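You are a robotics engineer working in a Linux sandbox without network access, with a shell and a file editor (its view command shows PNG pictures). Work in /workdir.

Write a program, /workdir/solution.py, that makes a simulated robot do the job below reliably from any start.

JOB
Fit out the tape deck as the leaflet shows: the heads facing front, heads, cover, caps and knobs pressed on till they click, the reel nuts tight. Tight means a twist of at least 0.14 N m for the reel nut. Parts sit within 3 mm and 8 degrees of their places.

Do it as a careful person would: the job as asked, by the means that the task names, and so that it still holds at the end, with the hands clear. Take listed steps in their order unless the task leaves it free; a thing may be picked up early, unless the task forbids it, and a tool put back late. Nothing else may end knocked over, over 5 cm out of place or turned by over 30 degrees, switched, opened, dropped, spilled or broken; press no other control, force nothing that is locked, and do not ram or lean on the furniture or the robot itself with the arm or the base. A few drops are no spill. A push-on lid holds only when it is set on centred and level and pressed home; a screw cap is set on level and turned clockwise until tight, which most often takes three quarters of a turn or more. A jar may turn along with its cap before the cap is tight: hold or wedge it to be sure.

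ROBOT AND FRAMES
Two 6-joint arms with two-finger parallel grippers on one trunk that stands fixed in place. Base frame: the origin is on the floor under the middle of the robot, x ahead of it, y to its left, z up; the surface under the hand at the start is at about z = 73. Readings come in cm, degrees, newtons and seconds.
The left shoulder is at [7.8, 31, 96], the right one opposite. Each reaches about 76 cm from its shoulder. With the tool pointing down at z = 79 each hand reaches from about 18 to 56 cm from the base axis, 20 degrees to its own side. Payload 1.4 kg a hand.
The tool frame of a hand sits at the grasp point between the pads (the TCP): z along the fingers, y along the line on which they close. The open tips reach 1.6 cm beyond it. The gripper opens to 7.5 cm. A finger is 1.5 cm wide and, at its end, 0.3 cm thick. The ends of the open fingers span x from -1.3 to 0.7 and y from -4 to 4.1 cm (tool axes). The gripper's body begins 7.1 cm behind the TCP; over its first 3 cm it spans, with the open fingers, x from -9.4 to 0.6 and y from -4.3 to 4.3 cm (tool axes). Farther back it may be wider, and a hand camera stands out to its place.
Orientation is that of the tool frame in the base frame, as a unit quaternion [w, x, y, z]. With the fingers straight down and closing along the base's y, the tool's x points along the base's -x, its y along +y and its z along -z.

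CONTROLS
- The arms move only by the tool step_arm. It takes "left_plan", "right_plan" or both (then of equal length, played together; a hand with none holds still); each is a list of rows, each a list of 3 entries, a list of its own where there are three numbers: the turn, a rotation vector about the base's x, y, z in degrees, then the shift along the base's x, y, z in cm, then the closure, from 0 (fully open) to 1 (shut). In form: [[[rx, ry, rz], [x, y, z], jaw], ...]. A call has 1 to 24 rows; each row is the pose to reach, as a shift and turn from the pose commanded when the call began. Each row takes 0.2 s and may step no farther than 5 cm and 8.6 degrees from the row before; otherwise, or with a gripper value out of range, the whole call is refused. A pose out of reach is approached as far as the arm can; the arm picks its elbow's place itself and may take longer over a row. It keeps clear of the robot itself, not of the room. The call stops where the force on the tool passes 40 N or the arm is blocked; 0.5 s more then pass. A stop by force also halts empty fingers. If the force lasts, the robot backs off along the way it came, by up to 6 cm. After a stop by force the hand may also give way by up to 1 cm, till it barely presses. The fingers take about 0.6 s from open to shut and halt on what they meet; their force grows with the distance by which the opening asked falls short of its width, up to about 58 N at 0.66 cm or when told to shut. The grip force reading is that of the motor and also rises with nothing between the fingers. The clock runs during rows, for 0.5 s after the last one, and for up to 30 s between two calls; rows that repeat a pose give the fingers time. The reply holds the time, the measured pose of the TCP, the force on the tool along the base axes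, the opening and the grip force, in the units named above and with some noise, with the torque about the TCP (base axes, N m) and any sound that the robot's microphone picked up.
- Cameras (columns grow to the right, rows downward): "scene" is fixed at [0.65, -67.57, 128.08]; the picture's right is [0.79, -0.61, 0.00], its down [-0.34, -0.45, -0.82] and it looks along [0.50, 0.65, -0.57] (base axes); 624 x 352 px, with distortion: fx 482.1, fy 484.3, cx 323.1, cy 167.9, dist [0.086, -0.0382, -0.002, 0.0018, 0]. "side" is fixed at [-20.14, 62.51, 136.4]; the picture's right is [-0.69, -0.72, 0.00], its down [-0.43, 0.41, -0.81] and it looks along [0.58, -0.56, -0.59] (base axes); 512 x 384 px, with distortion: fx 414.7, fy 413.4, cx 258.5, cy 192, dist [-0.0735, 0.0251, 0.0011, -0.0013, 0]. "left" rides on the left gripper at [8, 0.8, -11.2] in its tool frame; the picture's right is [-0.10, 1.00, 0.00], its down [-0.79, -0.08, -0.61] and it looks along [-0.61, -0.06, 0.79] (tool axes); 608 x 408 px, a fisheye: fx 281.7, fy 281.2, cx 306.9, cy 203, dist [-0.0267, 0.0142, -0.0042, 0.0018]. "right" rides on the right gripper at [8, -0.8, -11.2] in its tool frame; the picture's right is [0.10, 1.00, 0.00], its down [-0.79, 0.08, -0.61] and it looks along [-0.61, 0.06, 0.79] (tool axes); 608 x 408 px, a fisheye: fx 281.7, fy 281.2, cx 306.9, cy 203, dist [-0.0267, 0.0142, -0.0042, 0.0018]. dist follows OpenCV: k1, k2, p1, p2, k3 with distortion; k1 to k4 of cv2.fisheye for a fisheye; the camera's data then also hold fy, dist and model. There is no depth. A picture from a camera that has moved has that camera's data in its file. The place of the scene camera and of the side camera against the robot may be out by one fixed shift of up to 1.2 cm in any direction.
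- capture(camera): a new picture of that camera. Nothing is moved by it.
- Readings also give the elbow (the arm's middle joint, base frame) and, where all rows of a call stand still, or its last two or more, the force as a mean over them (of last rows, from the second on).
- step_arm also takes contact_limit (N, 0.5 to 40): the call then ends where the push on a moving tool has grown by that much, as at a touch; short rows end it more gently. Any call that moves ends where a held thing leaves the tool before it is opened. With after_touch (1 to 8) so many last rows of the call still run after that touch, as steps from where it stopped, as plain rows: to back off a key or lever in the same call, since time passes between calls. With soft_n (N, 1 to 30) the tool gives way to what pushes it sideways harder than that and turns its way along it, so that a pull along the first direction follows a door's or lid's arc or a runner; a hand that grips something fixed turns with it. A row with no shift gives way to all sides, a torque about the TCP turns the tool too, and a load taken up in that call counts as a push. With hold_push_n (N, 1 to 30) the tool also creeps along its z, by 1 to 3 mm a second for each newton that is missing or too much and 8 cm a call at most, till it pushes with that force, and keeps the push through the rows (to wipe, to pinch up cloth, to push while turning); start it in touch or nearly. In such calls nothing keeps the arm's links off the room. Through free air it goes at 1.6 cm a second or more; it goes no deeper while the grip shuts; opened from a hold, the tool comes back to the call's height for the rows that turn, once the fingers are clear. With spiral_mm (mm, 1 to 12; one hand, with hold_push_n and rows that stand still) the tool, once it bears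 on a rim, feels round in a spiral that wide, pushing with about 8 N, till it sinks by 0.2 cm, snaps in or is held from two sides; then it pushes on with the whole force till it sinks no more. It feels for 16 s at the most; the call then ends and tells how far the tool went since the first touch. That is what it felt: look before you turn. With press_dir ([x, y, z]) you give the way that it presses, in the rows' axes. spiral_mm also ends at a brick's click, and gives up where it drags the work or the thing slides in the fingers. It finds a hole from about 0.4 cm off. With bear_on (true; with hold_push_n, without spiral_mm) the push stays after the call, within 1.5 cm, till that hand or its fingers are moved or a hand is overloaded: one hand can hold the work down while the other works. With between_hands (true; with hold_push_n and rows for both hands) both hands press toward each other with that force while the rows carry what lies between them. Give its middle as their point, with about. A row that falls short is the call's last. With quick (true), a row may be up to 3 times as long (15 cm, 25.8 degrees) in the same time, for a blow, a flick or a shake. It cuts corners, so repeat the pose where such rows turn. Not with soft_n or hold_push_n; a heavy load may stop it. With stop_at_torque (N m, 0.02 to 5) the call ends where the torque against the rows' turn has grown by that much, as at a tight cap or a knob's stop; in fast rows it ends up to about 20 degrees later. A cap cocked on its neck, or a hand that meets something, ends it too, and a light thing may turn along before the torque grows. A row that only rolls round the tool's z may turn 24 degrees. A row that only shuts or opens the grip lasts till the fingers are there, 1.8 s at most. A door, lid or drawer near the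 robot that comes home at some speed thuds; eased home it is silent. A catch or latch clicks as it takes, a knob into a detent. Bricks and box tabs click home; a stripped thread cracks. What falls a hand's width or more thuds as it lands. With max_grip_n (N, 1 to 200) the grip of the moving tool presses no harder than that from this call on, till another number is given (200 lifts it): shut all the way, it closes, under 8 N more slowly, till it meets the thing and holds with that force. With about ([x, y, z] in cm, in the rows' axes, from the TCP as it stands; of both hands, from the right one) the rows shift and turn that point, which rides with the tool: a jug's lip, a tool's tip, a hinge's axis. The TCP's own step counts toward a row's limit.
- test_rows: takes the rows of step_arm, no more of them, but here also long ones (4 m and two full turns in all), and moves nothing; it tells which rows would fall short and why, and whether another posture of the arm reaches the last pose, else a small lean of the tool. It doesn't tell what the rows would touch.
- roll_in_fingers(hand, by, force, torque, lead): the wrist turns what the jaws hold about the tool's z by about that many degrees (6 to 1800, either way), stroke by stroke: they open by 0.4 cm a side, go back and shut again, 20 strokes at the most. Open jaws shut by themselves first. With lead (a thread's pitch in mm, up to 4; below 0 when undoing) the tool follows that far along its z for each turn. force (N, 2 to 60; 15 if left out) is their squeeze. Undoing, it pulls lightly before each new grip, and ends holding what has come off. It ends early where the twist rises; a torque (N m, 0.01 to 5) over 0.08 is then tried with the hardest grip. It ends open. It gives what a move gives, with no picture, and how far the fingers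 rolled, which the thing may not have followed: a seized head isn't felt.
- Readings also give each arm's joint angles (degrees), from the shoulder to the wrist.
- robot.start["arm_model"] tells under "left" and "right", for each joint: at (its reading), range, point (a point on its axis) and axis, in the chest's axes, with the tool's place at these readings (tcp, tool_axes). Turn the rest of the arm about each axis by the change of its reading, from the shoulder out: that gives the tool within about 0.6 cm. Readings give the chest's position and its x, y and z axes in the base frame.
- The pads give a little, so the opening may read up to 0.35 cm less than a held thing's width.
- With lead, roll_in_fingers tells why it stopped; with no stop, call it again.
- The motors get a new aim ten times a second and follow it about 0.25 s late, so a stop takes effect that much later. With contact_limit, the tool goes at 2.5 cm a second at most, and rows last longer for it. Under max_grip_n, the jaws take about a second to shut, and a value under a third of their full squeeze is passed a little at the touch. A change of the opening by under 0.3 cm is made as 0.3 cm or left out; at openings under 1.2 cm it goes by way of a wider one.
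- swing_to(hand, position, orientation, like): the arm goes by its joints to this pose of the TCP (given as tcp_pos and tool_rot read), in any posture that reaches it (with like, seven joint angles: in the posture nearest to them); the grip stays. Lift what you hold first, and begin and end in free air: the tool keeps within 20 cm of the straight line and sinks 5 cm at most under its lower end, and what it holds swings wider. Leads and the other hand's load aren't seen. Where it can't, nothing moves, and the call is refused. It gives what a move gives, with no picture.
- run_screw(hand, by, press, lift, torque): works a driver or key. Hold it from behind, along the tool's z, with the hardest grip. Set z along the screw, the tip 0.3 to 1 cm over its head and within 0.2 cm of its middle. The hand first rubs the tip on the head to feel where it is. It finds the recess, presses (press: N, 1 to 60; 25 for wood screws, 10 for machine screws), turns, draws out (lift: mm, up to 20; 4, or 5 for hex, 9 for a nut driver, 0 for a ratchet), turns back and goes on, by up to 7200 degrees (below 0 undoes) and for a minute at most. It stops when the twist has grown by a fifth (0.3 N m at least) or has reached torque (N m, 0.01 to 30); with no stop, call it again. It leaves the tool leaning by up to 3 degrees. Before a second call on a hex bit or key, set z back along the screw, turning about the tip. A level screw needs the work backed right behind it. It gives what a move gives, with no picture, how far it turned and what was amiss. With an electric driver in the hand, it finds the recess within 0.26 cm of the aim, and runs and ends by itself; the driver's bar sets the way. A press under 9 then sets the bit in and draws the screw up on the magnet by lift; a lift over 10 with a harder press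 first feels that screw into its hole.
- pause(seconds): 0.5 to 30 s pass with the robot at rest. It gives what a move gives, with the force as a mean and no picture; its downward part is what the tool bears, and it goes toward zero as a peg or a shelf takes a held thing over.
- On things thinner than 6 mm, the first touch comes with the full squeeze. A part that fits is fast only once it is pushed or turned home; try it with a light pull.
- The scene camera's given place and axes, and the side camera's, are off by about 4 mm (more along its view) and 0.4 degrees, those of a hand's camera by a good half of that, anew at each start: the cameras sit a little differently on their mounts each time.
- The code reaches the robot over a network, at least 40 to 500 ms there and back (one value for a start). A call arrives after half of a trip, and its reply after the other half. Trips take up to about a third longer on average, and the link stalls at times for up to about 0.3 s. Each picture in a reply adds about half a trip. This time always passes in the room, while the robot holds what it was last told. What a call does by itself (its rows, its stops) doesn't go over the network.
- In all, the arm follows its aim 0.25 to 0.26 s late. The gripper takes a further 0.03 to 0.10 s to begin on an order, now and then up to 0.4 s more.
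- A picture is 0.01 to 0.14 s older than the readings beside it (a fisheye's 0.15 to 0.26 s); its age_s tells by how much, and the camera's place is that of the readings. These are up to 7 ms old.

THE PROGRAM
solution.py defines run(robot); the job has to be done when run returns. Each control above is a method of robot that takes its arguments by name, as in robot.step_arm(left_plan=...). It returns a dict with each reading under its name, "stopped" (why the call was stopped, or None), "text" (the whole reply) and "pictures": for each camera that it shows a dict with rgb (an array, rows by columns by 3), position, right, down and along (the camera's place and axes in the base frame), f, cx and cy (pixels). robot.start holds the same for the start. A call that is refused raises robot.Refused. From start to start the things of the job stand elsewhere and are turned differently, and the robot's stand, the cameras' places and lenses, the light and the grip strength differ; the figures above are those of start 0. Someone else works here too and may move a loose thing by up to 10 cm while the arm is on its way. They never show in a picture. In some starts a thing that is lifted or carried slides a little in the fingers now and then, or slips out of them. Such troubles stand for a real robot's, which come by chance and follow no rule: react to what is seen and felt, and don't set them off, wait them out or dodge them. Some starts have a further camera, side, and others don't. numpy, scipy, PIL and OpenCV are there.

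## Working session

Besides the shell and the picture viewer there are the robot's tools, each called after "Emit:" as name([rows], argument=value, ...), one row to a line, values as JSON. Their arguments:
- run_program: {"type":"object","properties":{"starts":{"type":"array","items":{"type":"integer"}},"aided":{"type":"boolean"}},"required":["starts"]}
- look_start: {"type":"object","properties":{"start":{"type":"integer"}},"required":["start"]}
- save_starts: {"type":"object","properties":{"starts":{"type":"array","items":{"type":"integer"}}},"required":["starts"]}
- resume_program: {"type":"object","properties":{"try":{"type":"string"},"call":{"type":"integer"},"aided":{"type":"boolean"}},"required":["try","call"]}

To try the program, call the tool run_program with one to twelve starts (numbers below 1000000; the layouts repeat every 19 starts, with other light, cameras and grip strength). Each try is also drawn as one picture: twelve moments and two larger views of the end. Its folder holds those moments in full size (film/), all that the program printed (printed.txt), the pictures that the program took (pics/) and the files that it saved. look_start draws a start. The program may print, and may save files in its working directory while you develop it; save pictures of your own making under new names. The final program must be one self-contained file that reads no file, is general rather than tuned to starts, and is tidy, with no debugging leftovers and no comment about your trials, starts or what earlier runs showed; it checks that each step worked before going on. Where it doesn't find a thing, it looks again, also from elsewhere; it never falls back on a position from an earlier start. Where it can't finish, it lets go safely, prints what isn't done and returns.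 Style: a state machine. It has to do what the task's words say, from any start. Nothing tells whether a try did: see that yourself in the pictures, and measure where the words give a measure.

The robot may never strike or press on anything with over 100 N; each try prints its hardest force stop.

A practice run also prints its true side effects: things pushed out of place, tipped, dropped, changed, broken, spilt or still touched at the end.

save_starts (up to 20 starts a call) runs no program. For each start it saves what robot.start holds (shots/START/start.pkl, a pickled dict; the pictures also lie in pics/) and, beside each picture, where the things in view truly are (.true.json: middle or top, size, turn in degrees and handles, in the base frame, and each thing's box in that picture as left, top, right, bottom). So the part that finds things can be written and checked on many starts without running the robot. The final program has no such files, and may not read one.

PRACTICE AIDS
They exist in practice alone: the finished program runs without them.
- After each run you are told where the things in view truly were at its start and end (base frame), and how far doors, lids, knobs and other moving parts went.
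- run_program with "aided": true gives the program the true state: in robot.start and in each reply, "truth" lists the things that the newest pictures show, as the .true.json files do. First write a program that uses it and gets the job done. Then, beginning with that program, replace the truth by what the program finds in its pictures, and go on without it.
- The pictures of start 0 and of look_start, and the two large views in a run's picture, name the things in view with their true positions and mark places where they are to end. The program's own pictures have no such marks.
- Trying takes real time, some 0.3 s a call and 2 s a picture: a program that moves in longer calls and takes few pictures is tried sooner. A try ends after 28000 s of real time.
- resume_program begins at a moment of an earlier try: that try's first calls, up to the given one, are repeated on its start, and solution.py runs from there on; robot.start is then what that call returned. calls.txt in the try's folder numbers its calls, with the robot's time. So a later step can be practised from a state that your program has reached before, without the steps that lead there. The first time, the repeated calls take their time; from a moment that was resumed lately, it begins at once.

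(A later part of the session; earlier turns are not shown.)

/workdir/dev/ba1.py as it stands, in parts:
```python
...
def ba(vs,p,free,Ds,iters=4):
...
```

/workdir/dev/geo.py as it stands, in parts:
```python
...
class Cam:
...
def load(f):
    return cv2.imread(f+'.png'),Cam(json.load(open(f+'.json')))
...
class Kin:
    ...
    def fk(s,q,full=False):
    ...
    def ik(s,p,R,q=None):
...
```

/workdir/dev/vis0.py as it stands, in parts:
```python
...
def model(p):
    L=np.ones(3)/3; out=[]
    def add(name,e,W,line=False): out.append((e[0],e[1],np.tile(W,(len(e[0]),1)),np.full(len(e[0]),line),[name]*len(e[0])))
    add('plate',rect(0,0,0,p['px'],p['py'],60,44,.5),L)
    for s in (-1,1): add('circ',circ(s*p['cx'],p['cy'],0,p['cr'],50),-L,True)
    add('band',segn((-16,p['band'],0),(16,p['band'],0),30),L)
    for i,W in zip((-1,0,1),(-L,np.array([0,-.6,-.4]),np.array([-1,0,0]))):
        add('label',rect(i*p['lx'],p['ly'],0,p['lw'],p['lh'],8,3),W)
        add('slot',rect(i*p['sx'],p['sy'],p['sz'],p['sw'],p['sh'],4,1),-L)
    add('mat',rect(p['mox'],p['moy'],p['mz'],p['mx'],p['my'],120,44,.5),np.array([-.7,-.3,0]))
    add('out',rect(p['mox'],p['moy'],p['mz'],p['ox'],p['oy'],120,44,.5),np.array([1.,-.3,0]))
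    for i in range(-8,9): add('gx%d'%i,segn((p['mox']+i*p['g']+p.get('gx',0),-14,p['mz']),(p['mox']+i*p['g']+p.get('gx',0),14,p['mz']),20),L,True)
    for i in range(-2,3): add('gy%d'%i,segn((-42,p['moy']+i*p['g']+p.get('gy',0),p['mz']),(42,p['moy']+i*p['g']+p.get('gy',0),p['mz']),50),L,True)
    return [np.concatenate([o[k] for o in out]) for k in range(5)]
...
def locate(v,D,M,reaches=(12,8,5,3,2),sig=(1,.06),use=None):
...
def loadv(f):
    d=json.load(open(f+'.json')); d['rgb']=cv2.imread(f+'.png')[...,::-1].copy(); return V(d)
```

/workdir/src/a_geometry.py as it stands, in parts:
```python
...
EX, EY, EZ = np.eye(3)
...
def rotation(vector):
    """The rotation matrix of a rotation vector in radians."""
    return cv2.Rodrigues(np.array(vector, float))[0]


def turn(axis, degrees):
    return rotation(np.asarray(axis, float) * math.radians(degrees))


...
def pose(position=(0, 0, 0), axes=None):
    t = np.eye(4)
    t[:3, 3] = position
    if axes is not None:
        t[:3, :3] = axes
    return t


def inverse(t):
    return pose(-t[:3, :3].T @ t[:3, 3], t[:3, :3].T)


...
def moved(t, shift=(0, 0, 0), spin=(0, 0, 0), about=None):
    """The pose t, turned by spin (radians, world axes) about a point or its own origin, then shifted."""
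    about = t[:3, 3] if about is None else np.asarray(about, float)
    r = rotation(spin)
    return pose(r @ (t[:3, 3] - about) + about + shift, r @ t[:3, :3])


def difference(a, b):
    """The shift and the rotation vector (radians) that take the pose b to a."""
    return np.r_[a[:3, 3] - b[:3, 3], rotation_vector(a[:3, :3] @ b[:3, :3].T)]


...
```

View /workdir/v/a.png

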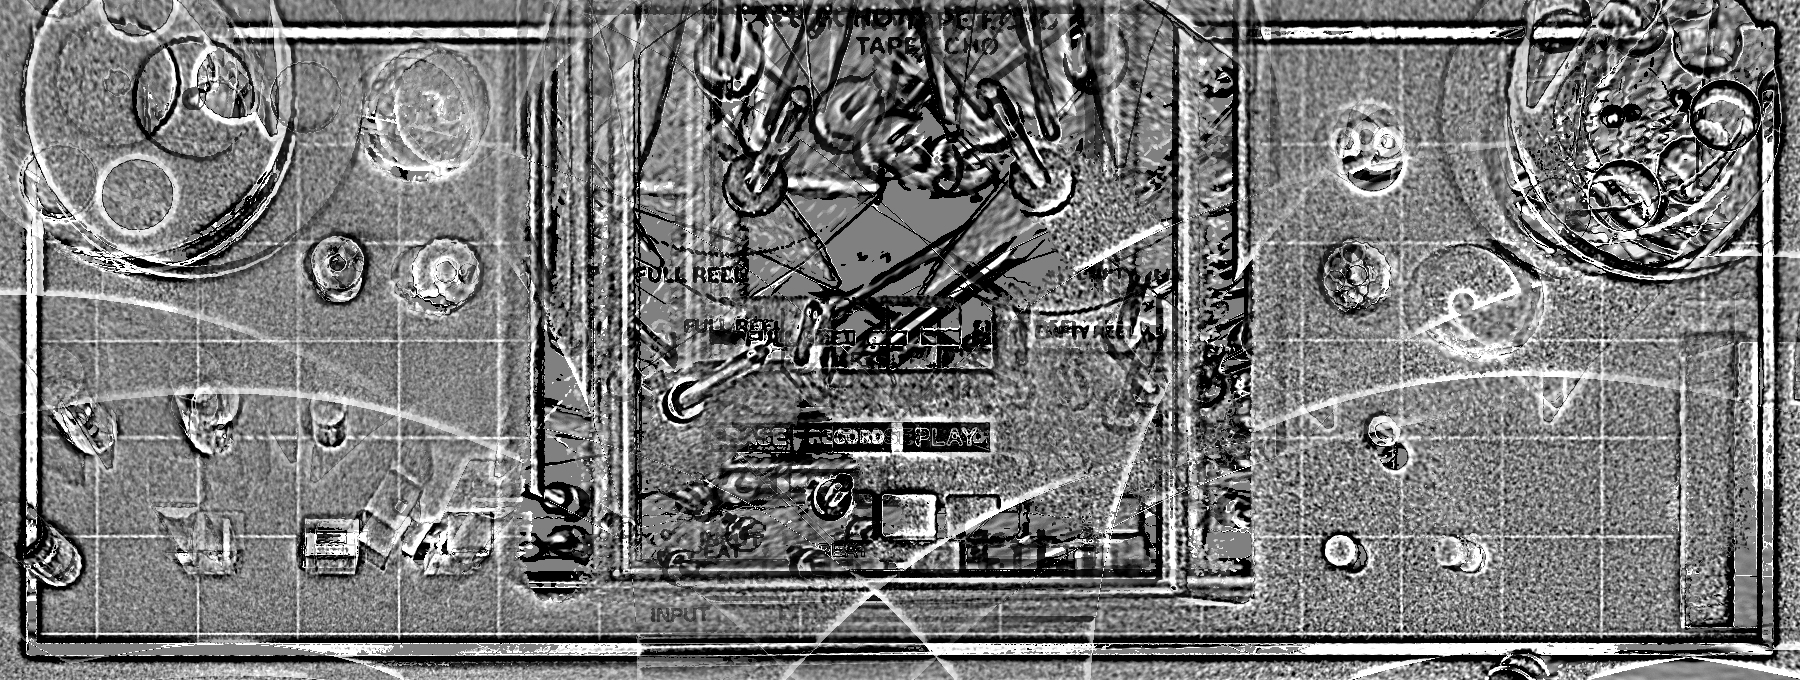

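```bash
cd /workdir; sed -i "s/i\*p\['g'\]+p.get('gy',0)/i*p['h']+p.get('gy',0)/g; s/for i in range(-2,3): add('gy/for i in range(-2,3): add('gy/" dev/vis0.py; cat > dev/ba2.py <<'E'
import sys; sys.path.insert(0,'dev')
from ba1 import *
p,Ts=pickle.load(open('dev/ba1.pkl','rb'))
p={k:v*17/17.3 for k,v in p.items()}; p['g']=4.93; p['h']=4.8
D=pose((44.4,7.7,78.9),turn(EZ,-90))
vs={}
for n,T in Ts.items():
    v=loadv('runs/005_start0/pics/'+n); v.T=T.copy(); v.T[:3,3]=(T[:3,3]-[44.4,7.7,78.5])*17/17.3+D[:3,3]; vs[n]=v
v=vs['071_left']; v.T=moved(v.T0,[-.1,.6,.2],np.radians([.5,-2.8,-4.2]))
free=['py','cx','cy','cr','band','ly','lx','lw','lh','sx','sy','sz','sw','sh','mx','my','mz','mox','moy','ox','oy','g','h','gx','gy']
for rep in range(3):
    M=model(p)
    for v in vs.values(): locate(v,D,M,sig=(.3,.01),reaches=(5,3,2))
    print(ba(list(vs.values()),p,free,[D]*len(vs)))
print({k:round(float(p[k]),3) for k in free})
pickle.dump((p,{n:(v.T,v.T0,v.H) for n,v in vs.items()}),open('dev/ba2.pkl','wb'))
E
python3 dev/ba2.py
cat > dev/km.py <<'E'
import sys; sys.path.insert(0,'dev')
from vis0 import *
from scipy.optimize import least_squares
np.set_printoptions(suppress=True,linewidth=200)
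def tau(K,q):
    p,R,pt,ax=K.fk(q,True)
    coms=[(1,1.2,(pt[1]+pt[2])/2),(2,1.0,(pt[2]+pt[3])/2),(3,.4,(pt[3]+pt[4])/2),(4,.35,pt[5]),(5,.8,p+R@[-3.5,0,-10])]
    return np.array([sum(m*.0981*(ax[i]@np.cross(c-pt[i],[0,0,-1])) for k,m,c in coms if k>=i) for i in range(6)])
if __name__=='__main__':
  d=pickle.load(open('shots/0/start.pkl','rb'))
  p,Ts=pickle.load(open('dev/ba2.pkl','rb'))
  for side in ('right','left'):
    K=Kin(d['arm_model'][side],np.array([0,0,96.]))
    c=Cam(d['pictures'][side]); mount=inverse(pose(K.tcp,K.R0))@pose(c.p,c.R); print(mount.round(4))
    data=[];qp=K.q0
    for n,(T,T0,H) in Ts.items():
        if side in n:
            t=T0@inverse(mount); q,e=K.ik(t[:3,3],t[:3,:3]); data.append((q,tau(K,q),np.sign(q-qp),T)); qp=q
    for name,use in (('offs',[1,0,0,0]),('offs+mount',[1,0,0,1]),('+comp',[1,1,0,1]),('+back',[1,1,1,1])):
        def res(x):
            r=[]
            for q,t,s,T in data:
                P,R=K.fk(q+x[:6]+use[1]*x[6:12]*t+use[2]*x[12:18]*s)
                r.append(difference(pose(P,R)@mount@pose(use[3]*x[18:21],rotation(use[3]*np.radians(x[21:24]))),T)*[1,1,1,57.3/3,57.3/3,57.3/3])
            return np.r_[np.ravel(r),x*.03*np.r_[[1/3]*6,[1]*6,[2]*6,[4]*6]]
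        s=least_squares(res,np.zeros(24)); r=s.fun[:-24].reshape(-1,6)*[1,1,1,3,3,3]
        print(side,name,'rms',np.sqrt((r**2).mean(0)).round(3),'\n  ',s.x.round(2))
E
python3 dev/km.py
```

```text
(np.float64(0.0928709091893376), 10828)
(np.float64(0.09297787604337052), 10854)
(np.float64(0.09273748538888149), 10857)
{'py': 12.485, 'cx': 8.503, 'cy': 5.002, 'cr': 6.581, 'band': -2.995, 'ly': -7.896, 'lx': 3.397, 'lw': 1.512, 'lh': 0.516, 'sx': 3.395, 'sy': -5.198, 'sz': 0.793, 'sw': 0.629, 'sh': 0.227, 'mx': 42.381, 'my': 14.853, 'mz': -4.958, 'mox': -0.011, 'moy': -0.018, 'ox': 42.917, 'oy': 15.429, 'g': 4.928, 'h': 4.812, 'gx': 0.004, 'gy': 0.02}
[[  0.0982  -0.7876  -0.6083   7.8584]
 [  0.9952   0.0765   0.0616  -0.7389]
 [ -0.002   -0.6114   0.7913 -11.219 ]
 [  0.       0.       0.       1.    ]]
right offs rms [0.122 0.126 0.091 0.366 0.225 0.176] 
   [ 0.16 -0.68  1.21 -1.22  0.46 -1.54  0.    0.    0.    0.    0.    0.    0.    0.    0.    0.    0.    0.    0.    0.    0.    0.    0.    0.  ]
right offs+mount rms [0.079 0.122 0.072 0.375 0.205 0.159] 
   [ 0.22 -0.09 -0.02 -0.1   0.55 -1.43  0.   -0.    0.    0.   -0.    0.    0.   -0.   -0.    0.    0.   -0.   -0.06 -0.25 -0.02 -0.53  0.08  0.06]
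right +comp rms [0.06  0.128 0.067 0.33  0.157 0.159] 
   [ 0.27 -1.   -0.18 -0.43  0.55 -1.4   0.    0.06  0.06  0.51 -0.97  0.04 -0.    0.   -0.    0.    0.   -0.   -0.08 -0.3   0.05 -0.29  0.06  0.06]
right +back rms [0.063 0.128 0.067 0.305 0.161 0.158] 
   [ 0.24 -1.13  0.29 -0.4   0.64 -1.42  0.    0.08 -0.04  0.52 -1.26  0.04  0.   -0.04 -0.02  0.04 -0.08 -0.02 -0.05 -0.29  0.03 -0.34  0.16  0.12]
[[ -0.0968  -0.7878  -0.6083   8.0397]
 [  0.9953  -0.0777  -0.0578   0.8073]
 [ -0.0017  -0.611    0.7916 -11.1477]
 [  0.       0.       0.       1.    ]]
left offs rms [0.21  0.143 0.13  0.295 0.31  0.179] 
   [ 0.25 -1.98  2.32 -2.27 -0.48 -4.08  0.    0.    0.    0.    0.    0.    0.    0.    0.    0.    0.    0.    0.    0.    0.    0.    0.    0.  ]
left offs+mount rms [0.119 0.164 0.079 0.145 0.181 0.17 ] 
   [-0.46 -0.94  1.34 -0.9   0.1  -4.73  0.   -0.    0.   -0.   -0.   -0.    0.   -0.    0.    0.   -0.    0.   -0.54  0.15  0.1  -1.66 -0.34 -0.07]
left +comp rms [0.107 0.165 0.046 0.144 0.158 0.144] 
   [-0.48 -2.03  1.35 -1.26  0.35 -4.73 -0.    0.08  0.03  0.55 -1.29 -0.04 -0.   -0.    0.   -0.   -0.    0.   -0.57  0.09  0.19 -1.47 -0.59 -0.26]
left +back rms [0.109 0.159 0.042 0.157 0.149 0.15 ] 
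   [-0.47 -2.19  1.36 -1.26  0.36 -4.71  0.    0.09  0.04  0.57 -1.73 -0.04  0.05  0.02  0.   -0.07 -0.02 -0.   -0.55  0.08  0.23 -1.44 -0.6  -0.27]
```

```bash
cd /workdir
cat > /tmp/e1.py <<'E'
import sys; sys.path.insert(0,'/workdir/dev')
from geo import *; from base import *
import builtins
builtins.print=lambda *a,**k:None
def run(robot):
    rng=np.random.default_rng(0); log=[]
    A={s:Arm(robot,s) for s in ('right','left')}; K={s:Kin(robot.start['arm_model'][s],np.array(robot.start['chest position'])) for s in A}
    home={s:(A[s].p.copy(),A[s].R.copy()) for s in A}
    def ok(side,p,R):
        q,e=K[side].ik(np.array(p,float),R); r=K[side].rng
        return e<0.05 and q[2]>25 and (q>r[:,0]+5).all() and (q<r[:,1]-5).all()
    def shot(side,o,tag=''):
        log.append((side,tag,{k:v for k,v in o.items() if k!='pictures'},robot.capture(camera=side)['pictures'][side]))
    for side,sg in (('right',-1),('left',1)):
        a=A[side]; n=0
        while n<40:
            p=np.array([rng.uniform(30,56),7.7+sg*rng.uniform(-10,30),rng.uniform(88,93)])
            yaw=np.degrees(np.arctan2(p[1]-30*sg,p[0]-6))+rng.uniform(-85,85)
            R=rv([0,0,yaw])@rv([0,-rng.uniform(-10,45),0])@rv([rng.uniform(-15,15),0,0])@DOWN
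            w=Rot.from_matrix(R@a.R.T).as_rotvec()
            if np.linalg.norm(w)>1.6 or not all(ok(side,a.p+(p-a.p)*t,Rot.from_rotvec(w*t).as_matrix()@a.R) for t in (.25,.5,.75,1)): continue
            shot(side,a.go(p,R)); n+=1
            if n%8==0:
                for d in ([0,2,0],[0,-2,0],[2,0,0],[-2,0,0]):
                    if ok(side,p+d,R): a.go(p+d); shot(side,a.go(p),'rep')
                for k in range(8):
                    o=a.last; e=p-np.array(o[side+'_tcp_pos']); er=Rot.from_matrix(R@q2R(o[side+'_tool_rot']).T).as_rotvec()
                    log.append((side,'servo',e,np.degrees(er)))
                    a.go(a.p+e*.7,Rot.from_rotvec(er*.7).as_matrix()@a.R)
        a.go([35,sg*25,95],DOWN); a.go(*home[side])
    pickle.dump((robot.start,log),open('log.pkl','wb'))
E
cp /tmp/e1.py solution.py
```

```text
(no output)
```

Emit:
run_program(starts=[0,19], aided=true)

```text
start 0: the program ran to its end; ended at 390 s after 358 calls; force stops 0; side effects: none; picture: runs/008_start0/film.png
truly, at the start (base frame, cm): tape deck middle [44.4, 7.7, 78.7], turned -90.0 degrees; reel table middle [54.4, 31.2, 74.7], turned -90.0 degrees; full tape reel middle [52.4, 43.2, 77.7], turned -90.0 degrees; reel table middle [45.9, -20.8, 74.7], turned 85.0 degrees; empty tape reel middle [52.4, -27.8, 77.7], turned -90.0 degrees; guide roller middle [47.4, 35.3, 74.7], turned 56.0 degrees; guide roller middle [27.7, -22.9, 74.2], turned -114.0 degrees; pinch roller middle [53.2, -15.5, 74.7], turned 0.0 degrees; capstan sleeve middle [38.7, -16.6, 75.0], turned 85.0 degrees; reel nut middle [46.9, 30.5, 74.7], turned -90.0 degrees; reel nut middle [46.9, -15.1, 74.7], turned -90.0 degrees; roller cap middle [39.9, 35.7, 74.7], turned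 -90.0 degrees; roller cap middle [33.7, -14.5, 74.7], turned -90.0 degrees; roller cap middle [33.7, -20.3, 74.7], turned -90.0 degrees; control knob middle [39.9, 41.5, 74.7], turned -90.0 degrees; control knob middle [39.9, 47.3, 74.7], turned -90.0 degrees
truly, at the end (base frame, cm): tape deck middle [44.4, 7.7, 78.7], turned -90.0 degrees; reel table middle [54.4, 31.2, 74.7], turned -90.0 degrees; full tape reel middle [52.4, 43.2, 77.7], turned -90.0 degrees; reel table middle [45.9, -20.8, 74.7], turned 85.0 degrees; empty tape reel middle [52.4, -27.8, 77.7], turned -90.0 degrees; guide roller middle [47.4, 35.3, 74.7], turned 56.0 degrees; guide roller middle [27.7, -22.9, 74.2], turned -114.0 degrees; pinch roller middle [53.2, -15.5, 74.7], turned 0.0 degrees; capstan sleeve middle [38.7, -16.6, 75.0], turned 85.0 degrees; reel nut middle [46.9, 30.5, 74.7], turned -90.0 degrees; reel nut middle [46.9, -15.1, 74.7], turned -90.0 degrees; roller cap middle [39.9, 35.7, 74.7], turned -90.0 degrees; roller cap middle [33.7, -14.5, 74.7], turned -90.0 degrees; roller cap middle [33.7, -20.3, 74.7], turned -90.0 degrees; control knob middle [39.9, 41.5, 74.7], turned -90.0 degrees; control knob middle [39.9, 47.3, 74.7], turned -90.0 degrees

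start 19: the simulator could not run this start; take another
```

```bash
cd /workdir; cat > dev/km2.py <<'E'
import sys; sys.path.insert(0,'dev')
from km import *
st,log=pickle.load(open('runs/008_start0/log.pkl','rb'))
p,_=pickle.load(open('dev/ba2.pkl','rb')); M=model(p); D=pose((44.4,7.7,78.9),turn(EZ,-90))
X={'right':[0.22,-0.09,-0.02,-0.1,0.55,-1.43,-0.06,-0.25,-0.02,-0.53,0.08,0.06],'left':[-0.46,-0.94,1.34,-0.9,0.1,-4.73,-0.54,0.15,0.1,-1.66,-0.34,-0.07]}
out={}
for side in X:
    K=Kin(st['arm_model'][side],np.array([0,0,96.])); x=np.array(X[side])
    c=Cam(st['pictures'][side]); mount=inverse(pose(K.tcp,K.R0))@pose(c.p,c.R)
    data=[]
    for s,tag,o,pic in log:
        if s!=side: continue
        if tag=='servo': print('servo',o.round(2),pic.round(2)); continue
        v=V(pic); t=v.T0@inverse(mount); q,e=K.ik(t[:3,3],t[:3,:3],np.array(o[side+'_joint angles'])[[0,1,3,4,5,6]])
        v.T=pose(*K.fk(q+x[:6]))@mount@pose(x[6:9],rotation(np.radians(x[9:]))); Ti=v.T.copy()
        locate(v,D,M,sig=(.5,.02))
        data.append(dict(q=q,tau=tau(K,q),T=v.T,H=v.H,n=(abs(v.r)<.5).sum(),N=len(v.r),tag=tag,o=o,Ti=Ti))
    out[side]=(K,mount,data)
    print([(int(d['n']),d['N']) for d in data])
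pickle.dump(out,open('dev/km2.pkl','wb'))
E
python3 dev/km2.py | awk 'NR<=24 || !/servo/'
```

```text
servo [ 0.03  0.1  -0.09] [ 0.31  0.24 -0.16]
servo [-0.02 -0.04  0.06] [ 0.31  0.24 -0.16]
servo [-0.05  0.03  0.03] [-0.05 -0.01  0.11]
servo [-0.05  0.04  0.04] [ 0.05 -0.12  0.14]
servo [0.   0.   0.04] [ 0.11 -0.14 -0.05]
servo [0.1  0.04 0.14] [-0.28 -0.36  0.15]
servo [ 0.06 -0.09  0.02] [-0.21  0.07 -0.03]
servo [-0.09 -0.08 -0.26] [-0.23  0.24 -0.04]
servo [ 0.02 -0.03  0.13] [-0.19  0.32  0.34]
servo [-0.05 -0.07  0.01] [-0.13  0.1   0.11]
servo [-0.03 -0.07  0.02] [-0.13  0.1   0.11]
servo [ 0.03 -0.04 -0.05] [ 0.07 -0.2  -0.03]
servo [ 0.02 -0.03 -0.02] [ 0.07 -0.2  -0.03]
servo [-0.06  0.03 -0.1 ] [ 0.07 -0.2  -0.03]
servo [0.05 0.15 0.04] [ 0.11 -0.31  0.11]
servo [ 0.14 -0.    0.15] [ 0.04 -0.09 -0.14]
servo [ 0.08  0.03 -0.16] [-0.27  0.16  0.31]
servo [0.06 0.01 0.01] [ 0.14 -0.06  0.23]
servo [-0.08 -0.04  0.04] [ 0.14 -0.06  0.23]
servo [ 0.05 -0.    0.17] [ 0.4  -0.05 -0.02]
servo [-0.07  0.02  0.09] [-0.07 -0.15 -0.29]
servo [-0.01  0.11  0.03] [-0.07 -0.15 -0.29]
servo [ 0.06 -0.    0.05] [-0.17 -0.08 -0.39]
servo [-0.02 -0.11 -0.2 ] [-0.37  0.01 -0.13]
[(296, 339), (459, 560), (357, 373), (353, 393), (330, 431), (241, 297), (482, 527), (375, 434), (399, 468), (397, 459), (398, 459), (373, 440), (428, 479), (278, 340), (295, 309), (221, 239), (353, 404), (433, 459), (542, 605), (542, 606), (545, 623), (537, 621), (537, 619), (319, 378), (429, 509), (319, 387), (132, 137), (200, 210), (397, 425), (378, 400), (466, 498), (462, 491), (476, 500), (477, 506), (469, 495), (365, 437), (278, 289), (427, 480), (457, 463), (456, 528), (413, 477), (467, 485), (364, 441), (373, 427), (370, 439), (367, 429), (361, 425), (520, 571), (297, 323), (399, 445), (512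, 598), (512, 554), (516, 544), (338, 395), (212, 233), (218, 237), (217, 234), (216, 234)]
[(466, 508), (516, 579), (243, 265), (536, 577), (261, 283), (334, 383), (405, 438), (245, 260), (248, 263), (242, 262), (245, 262), (244, 258), (577, 632), (449, 469), (331, 336), (572, 651), (491, 522), (467, 480), (552, 609), (288, 318), (270, 309), (283, 322), (293, 325), (266, 306), (459, 510), (555, 613), (267, 291), (469, 485), (408, 460), (388, 417), (491, 509), (250, 374), (256, 374), (240, 363), (248, 369), (245, 372), (589, 672), (305, 312), (332, 334), (442, 457), (156, 176), (554, 626), (358, 443), (546, 603), (550, 612), (573, 627), (552, 618), (557, 622), (288, 288), (467, 528), (337, 368), (256, 287), (106, 179), (571, 622), (621, 663), (449, 484), (425, 464), (410, 446), (443, 478), (430, 473)]
```

```bash
cd /workdir; ls -la --time-style=full-iso runs/ | tail -4; ls -la --time-style=full-iso runs/008_start19 runs/008_start0 2>&1 | head -30; ps aux | head -20
```

```text
drwxr-xr-x  4 agent agent 4096 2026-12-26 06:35:47.551508268 +0000 007_start17
drwxr-xr-x  4 agent agent 4096 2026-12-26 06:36:15.291507022 +0000 007_start18
drwxr-xr-x  4 agent agent 4096 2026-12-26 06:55:02.903456382 +0000 008_start0
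drwxr-xr-x  4 agent agent 4096 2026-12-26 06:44:29.299484837 +0000 008_start19
runs/008_start0:
total 90440
drwxr-xr-x  4 agent agent     4096 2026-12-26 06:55:02.903456382 +0000 .
drwxr-xr-x 27 agent agent     4096 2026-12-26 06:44:28.695484864 +0000 ..
-rw-r--r--  1 agent agent     7198 1970-01-01 00:00:00.000000000 +0000 calls.txt
drwxr-xr-x  2 agent agent     4096 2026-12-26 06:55:02.859456384 +0000 film
-rw-r--r--  1 agent agent  1455004 1970-01-01 00:00:00.000000000 +0000 film.png
-rw-r--r--  1 agent agent 91113920 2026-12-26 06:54:37.391457528 +0000 log.pkl
drwxr-xr-x  2 agent agent    12288 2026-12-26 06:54:22.378646250 +0000 pics
-rw-r--r--  1 agent agent        0 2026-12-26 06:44:29.078601440 +0000 printed.txt
-rw-r--r--  1 agent agent     1846 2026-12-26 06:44:28.529460855 +0000 solution.py

runs/008_start19:
total 20
drwxr-xr-x  4 agent agent 4096 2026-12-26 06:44:29.299484837 +0000 .
drwxr-xr-x 27 agent agent 4096 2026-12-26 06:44:28.695484864 +0000 ..
drwxr-xr-x  2 agent agent 4096 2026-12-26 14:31:09.278227389 +0000 .link
drwxr-xr-x  2 agent agent 4096 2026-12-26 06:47:27.129722344 +0000 pics
-rw-r--r--  1 agent agent    0 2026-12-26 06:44:29.267256593 +0000 printed.txt
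-rw-r--r--  1 agent agent 1846 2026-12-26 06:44:28.701123444 +0000 solution.py
USER       PID %CPU %MEM    VSZ   RSS TTY      STAT START   TIME COMMAND
root         1  0.2  0.3  65056 12752 ?        S<Ll 06:14   1:18 /process_api --firecracker-init --addr 0.0.0.0:2024 --max-ws-buffer-size 32768 --block-local-connections --log-vsock-port 5002 --control-vsock-port 5001 --listen-vsock-port 2024 --tcp-readiness-only --auth-required
root         2  0.0  0.0      0     0 ?        S    06:14   0:00 [kthreadd]
root         3  0.0  0.0      0     0 ?        S    06:14   0:00 [pool_workqueue_release]
root         4  0.0  0.0      0     0 ?        I<   06:14   0:00 [kworker/R-rcu_gp]
root         5  0.0  0.0      0     0 ?        I<   06:14   0:00 [kworker/R-sync_wq]
root         6  0.0  0.0      0     0 ?        I<   06:14   0:00 [kworker/R-kvfree_rcu_reclaim]
root         7  0.0  0.0      0     0 ?        I<   06:14   0:00 [kworker/R-slub_flushwq]
root         8  0.0  0.0      0     0 ?        I<   06:14   0:00 [kworker/R-netns]
root        10  0.0  0.0      0     0 ?        I<   06:14   0:00 [kworker/0:0H-kblockd]
root        11  0.0  0.0      0     0 ?        I    06:14   0:00 [kworker/0:1-cgroup_pidlist_destroy]
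root        13  0.0  0.0      0     0 ?        I<   06:14   0:00 [kworker/R-mm_percpu_wq]
root        14  0.0  0.0      0     0 ?        S    06:14   0:00 [ksoftirqd/0]
root        15  0.0  0.0      0     0 ?        I    06:14   0:00 [rcu_preempt]
root        16  0.0  0.0      0     0 ?        S    06:14   0:00 [rcu_exp_par_gp_kthread_worker/0]
root        17  0.0  0.0      0     0 ?        S    06:14   0:00 [rcu_exp_gp_kthread_worker]
root        18  0.0  0.0      0     0 ?        S    06:14   0:00 [migration/0]
root        19  0.0  0.0      0     0 ?        I<   06:14   0:00 [kworker/R-vmap_drain]
root        20  0.0  0.0      0     0 ?        I<   06:14   0:00 [kworker/R-vmap_drain_helpers]
root        21  0.0  0.0      0     0 ?        S    06:14   0:00 [cpuhp/0]
```

```bash
ps aux | grep python | head; cd /workdir; ls; ls dev src runs; cat solution.py
```

```text
agent     1969  0.0  0.0   4320  2664 ?        S    14:33   0:00 grep python
dev
pics
runs
shots
solution.py
src
start0
v
dev:
__pycache__
ba0.pkl
ba0.py
ba1.pkl
ba1.py
ba2.pkl
ba2.py
base.py
geo.py
km.py
km2.pkl
km2.py
mont.py
vis0.py

runs:
002_start3
003_start0
004_start12
005_start0
006_start1
006_start2
006_start3
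006_start4
006_start5
006_start6
006_start7
006_start8
006_start9
007_start0
007_start10
007_start11
007_start12
007_start13
007_start14
007_start15
007_start16
007_start17
007_start18
008_start0
008_start19

src:
a_geometry.py
import sys; sys.path.insert(0,'/workdir/dev')
from geo import *; from base import *
import builtins
builtins.print=lambda *a,**k:None
def run(robot):
    rng=np.random.default_rng(0); log=[]
    A={s:Arm(robot,s) for s in ('right','left')}; K={s:Kin(robot.start['arm_model'][s],np.array(robot.start['chest position'])) for s in A}
    home={s:(A[s].p.copy(),A[s].R.copy()) for s in A}
    def ok(side,p,R):
        q,e=K[side].ik(np.array(p,float),R); r=K[side].rng
        return e<0.05 and q[2]>25 and (q>r[:,0]+5).all() and (q<r[:,1]-5).all()
    def shot(side,o,tag=''):
        log.append((side,tag,{k:v for k,v in o.items() if k!='pictures'},robot.capture(camera=side)['pictures'][side]))
    for side,sg in (('right',-1),('left',1)):
        a=A[side]; n=0
        while n<40:
            p=np.array([rng.uniform(30,56),7.7+sg*rng.uniform(-10,30),rng.uniform(88,93)])
            yaw=np.degrees(np.arctan2(p[1]-30*sg,p[0]-6))+rng.uniform(-85,85)
            R=rv([0,0,yaw])@rv([0,-rng.uniform(-10,45),0])@rv([rng.uniform(-15,15),0,0])@DOWN
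            w=Rot.from_matrix(R@a.R.T).as_rotvec()
            if np.linalg.norm(w)>1.6 or not all(ok(side,a.p+(p-a.p)*t,Rot.from_rotvec(w*t).as_matrix()@a.R) for t in (.25,.5,.75,1)): continue
            shot(side,a.go(p,R)); n+=1
            if n%8==0:
                for d in ([0,2,0],[0,-2,0],[2,0,0],[-2,0,0]):
                    if ok(side,p+d,R): a.go(p+d); shot(side,a.go(p),'rep')
                for k in range(8):
                    o=a.last; e=p-np.array(o[side+'_tcp_pos']); er=Rot.from_matrix(R@q2R(o[side+'_tool_rot']).T).as_rotvec()
                    log.append((side,'servo',e,np.degrees(er)))
                    a.go(a.p+e*.7,Rot.from_rotvec(er*.7).as_matrix()@a.R)
        a.go([35,sg*25,95],DOWN); a.go(*home[side])
    pickle.dump((robot.start,log),open('log.pkl','wb'))
```

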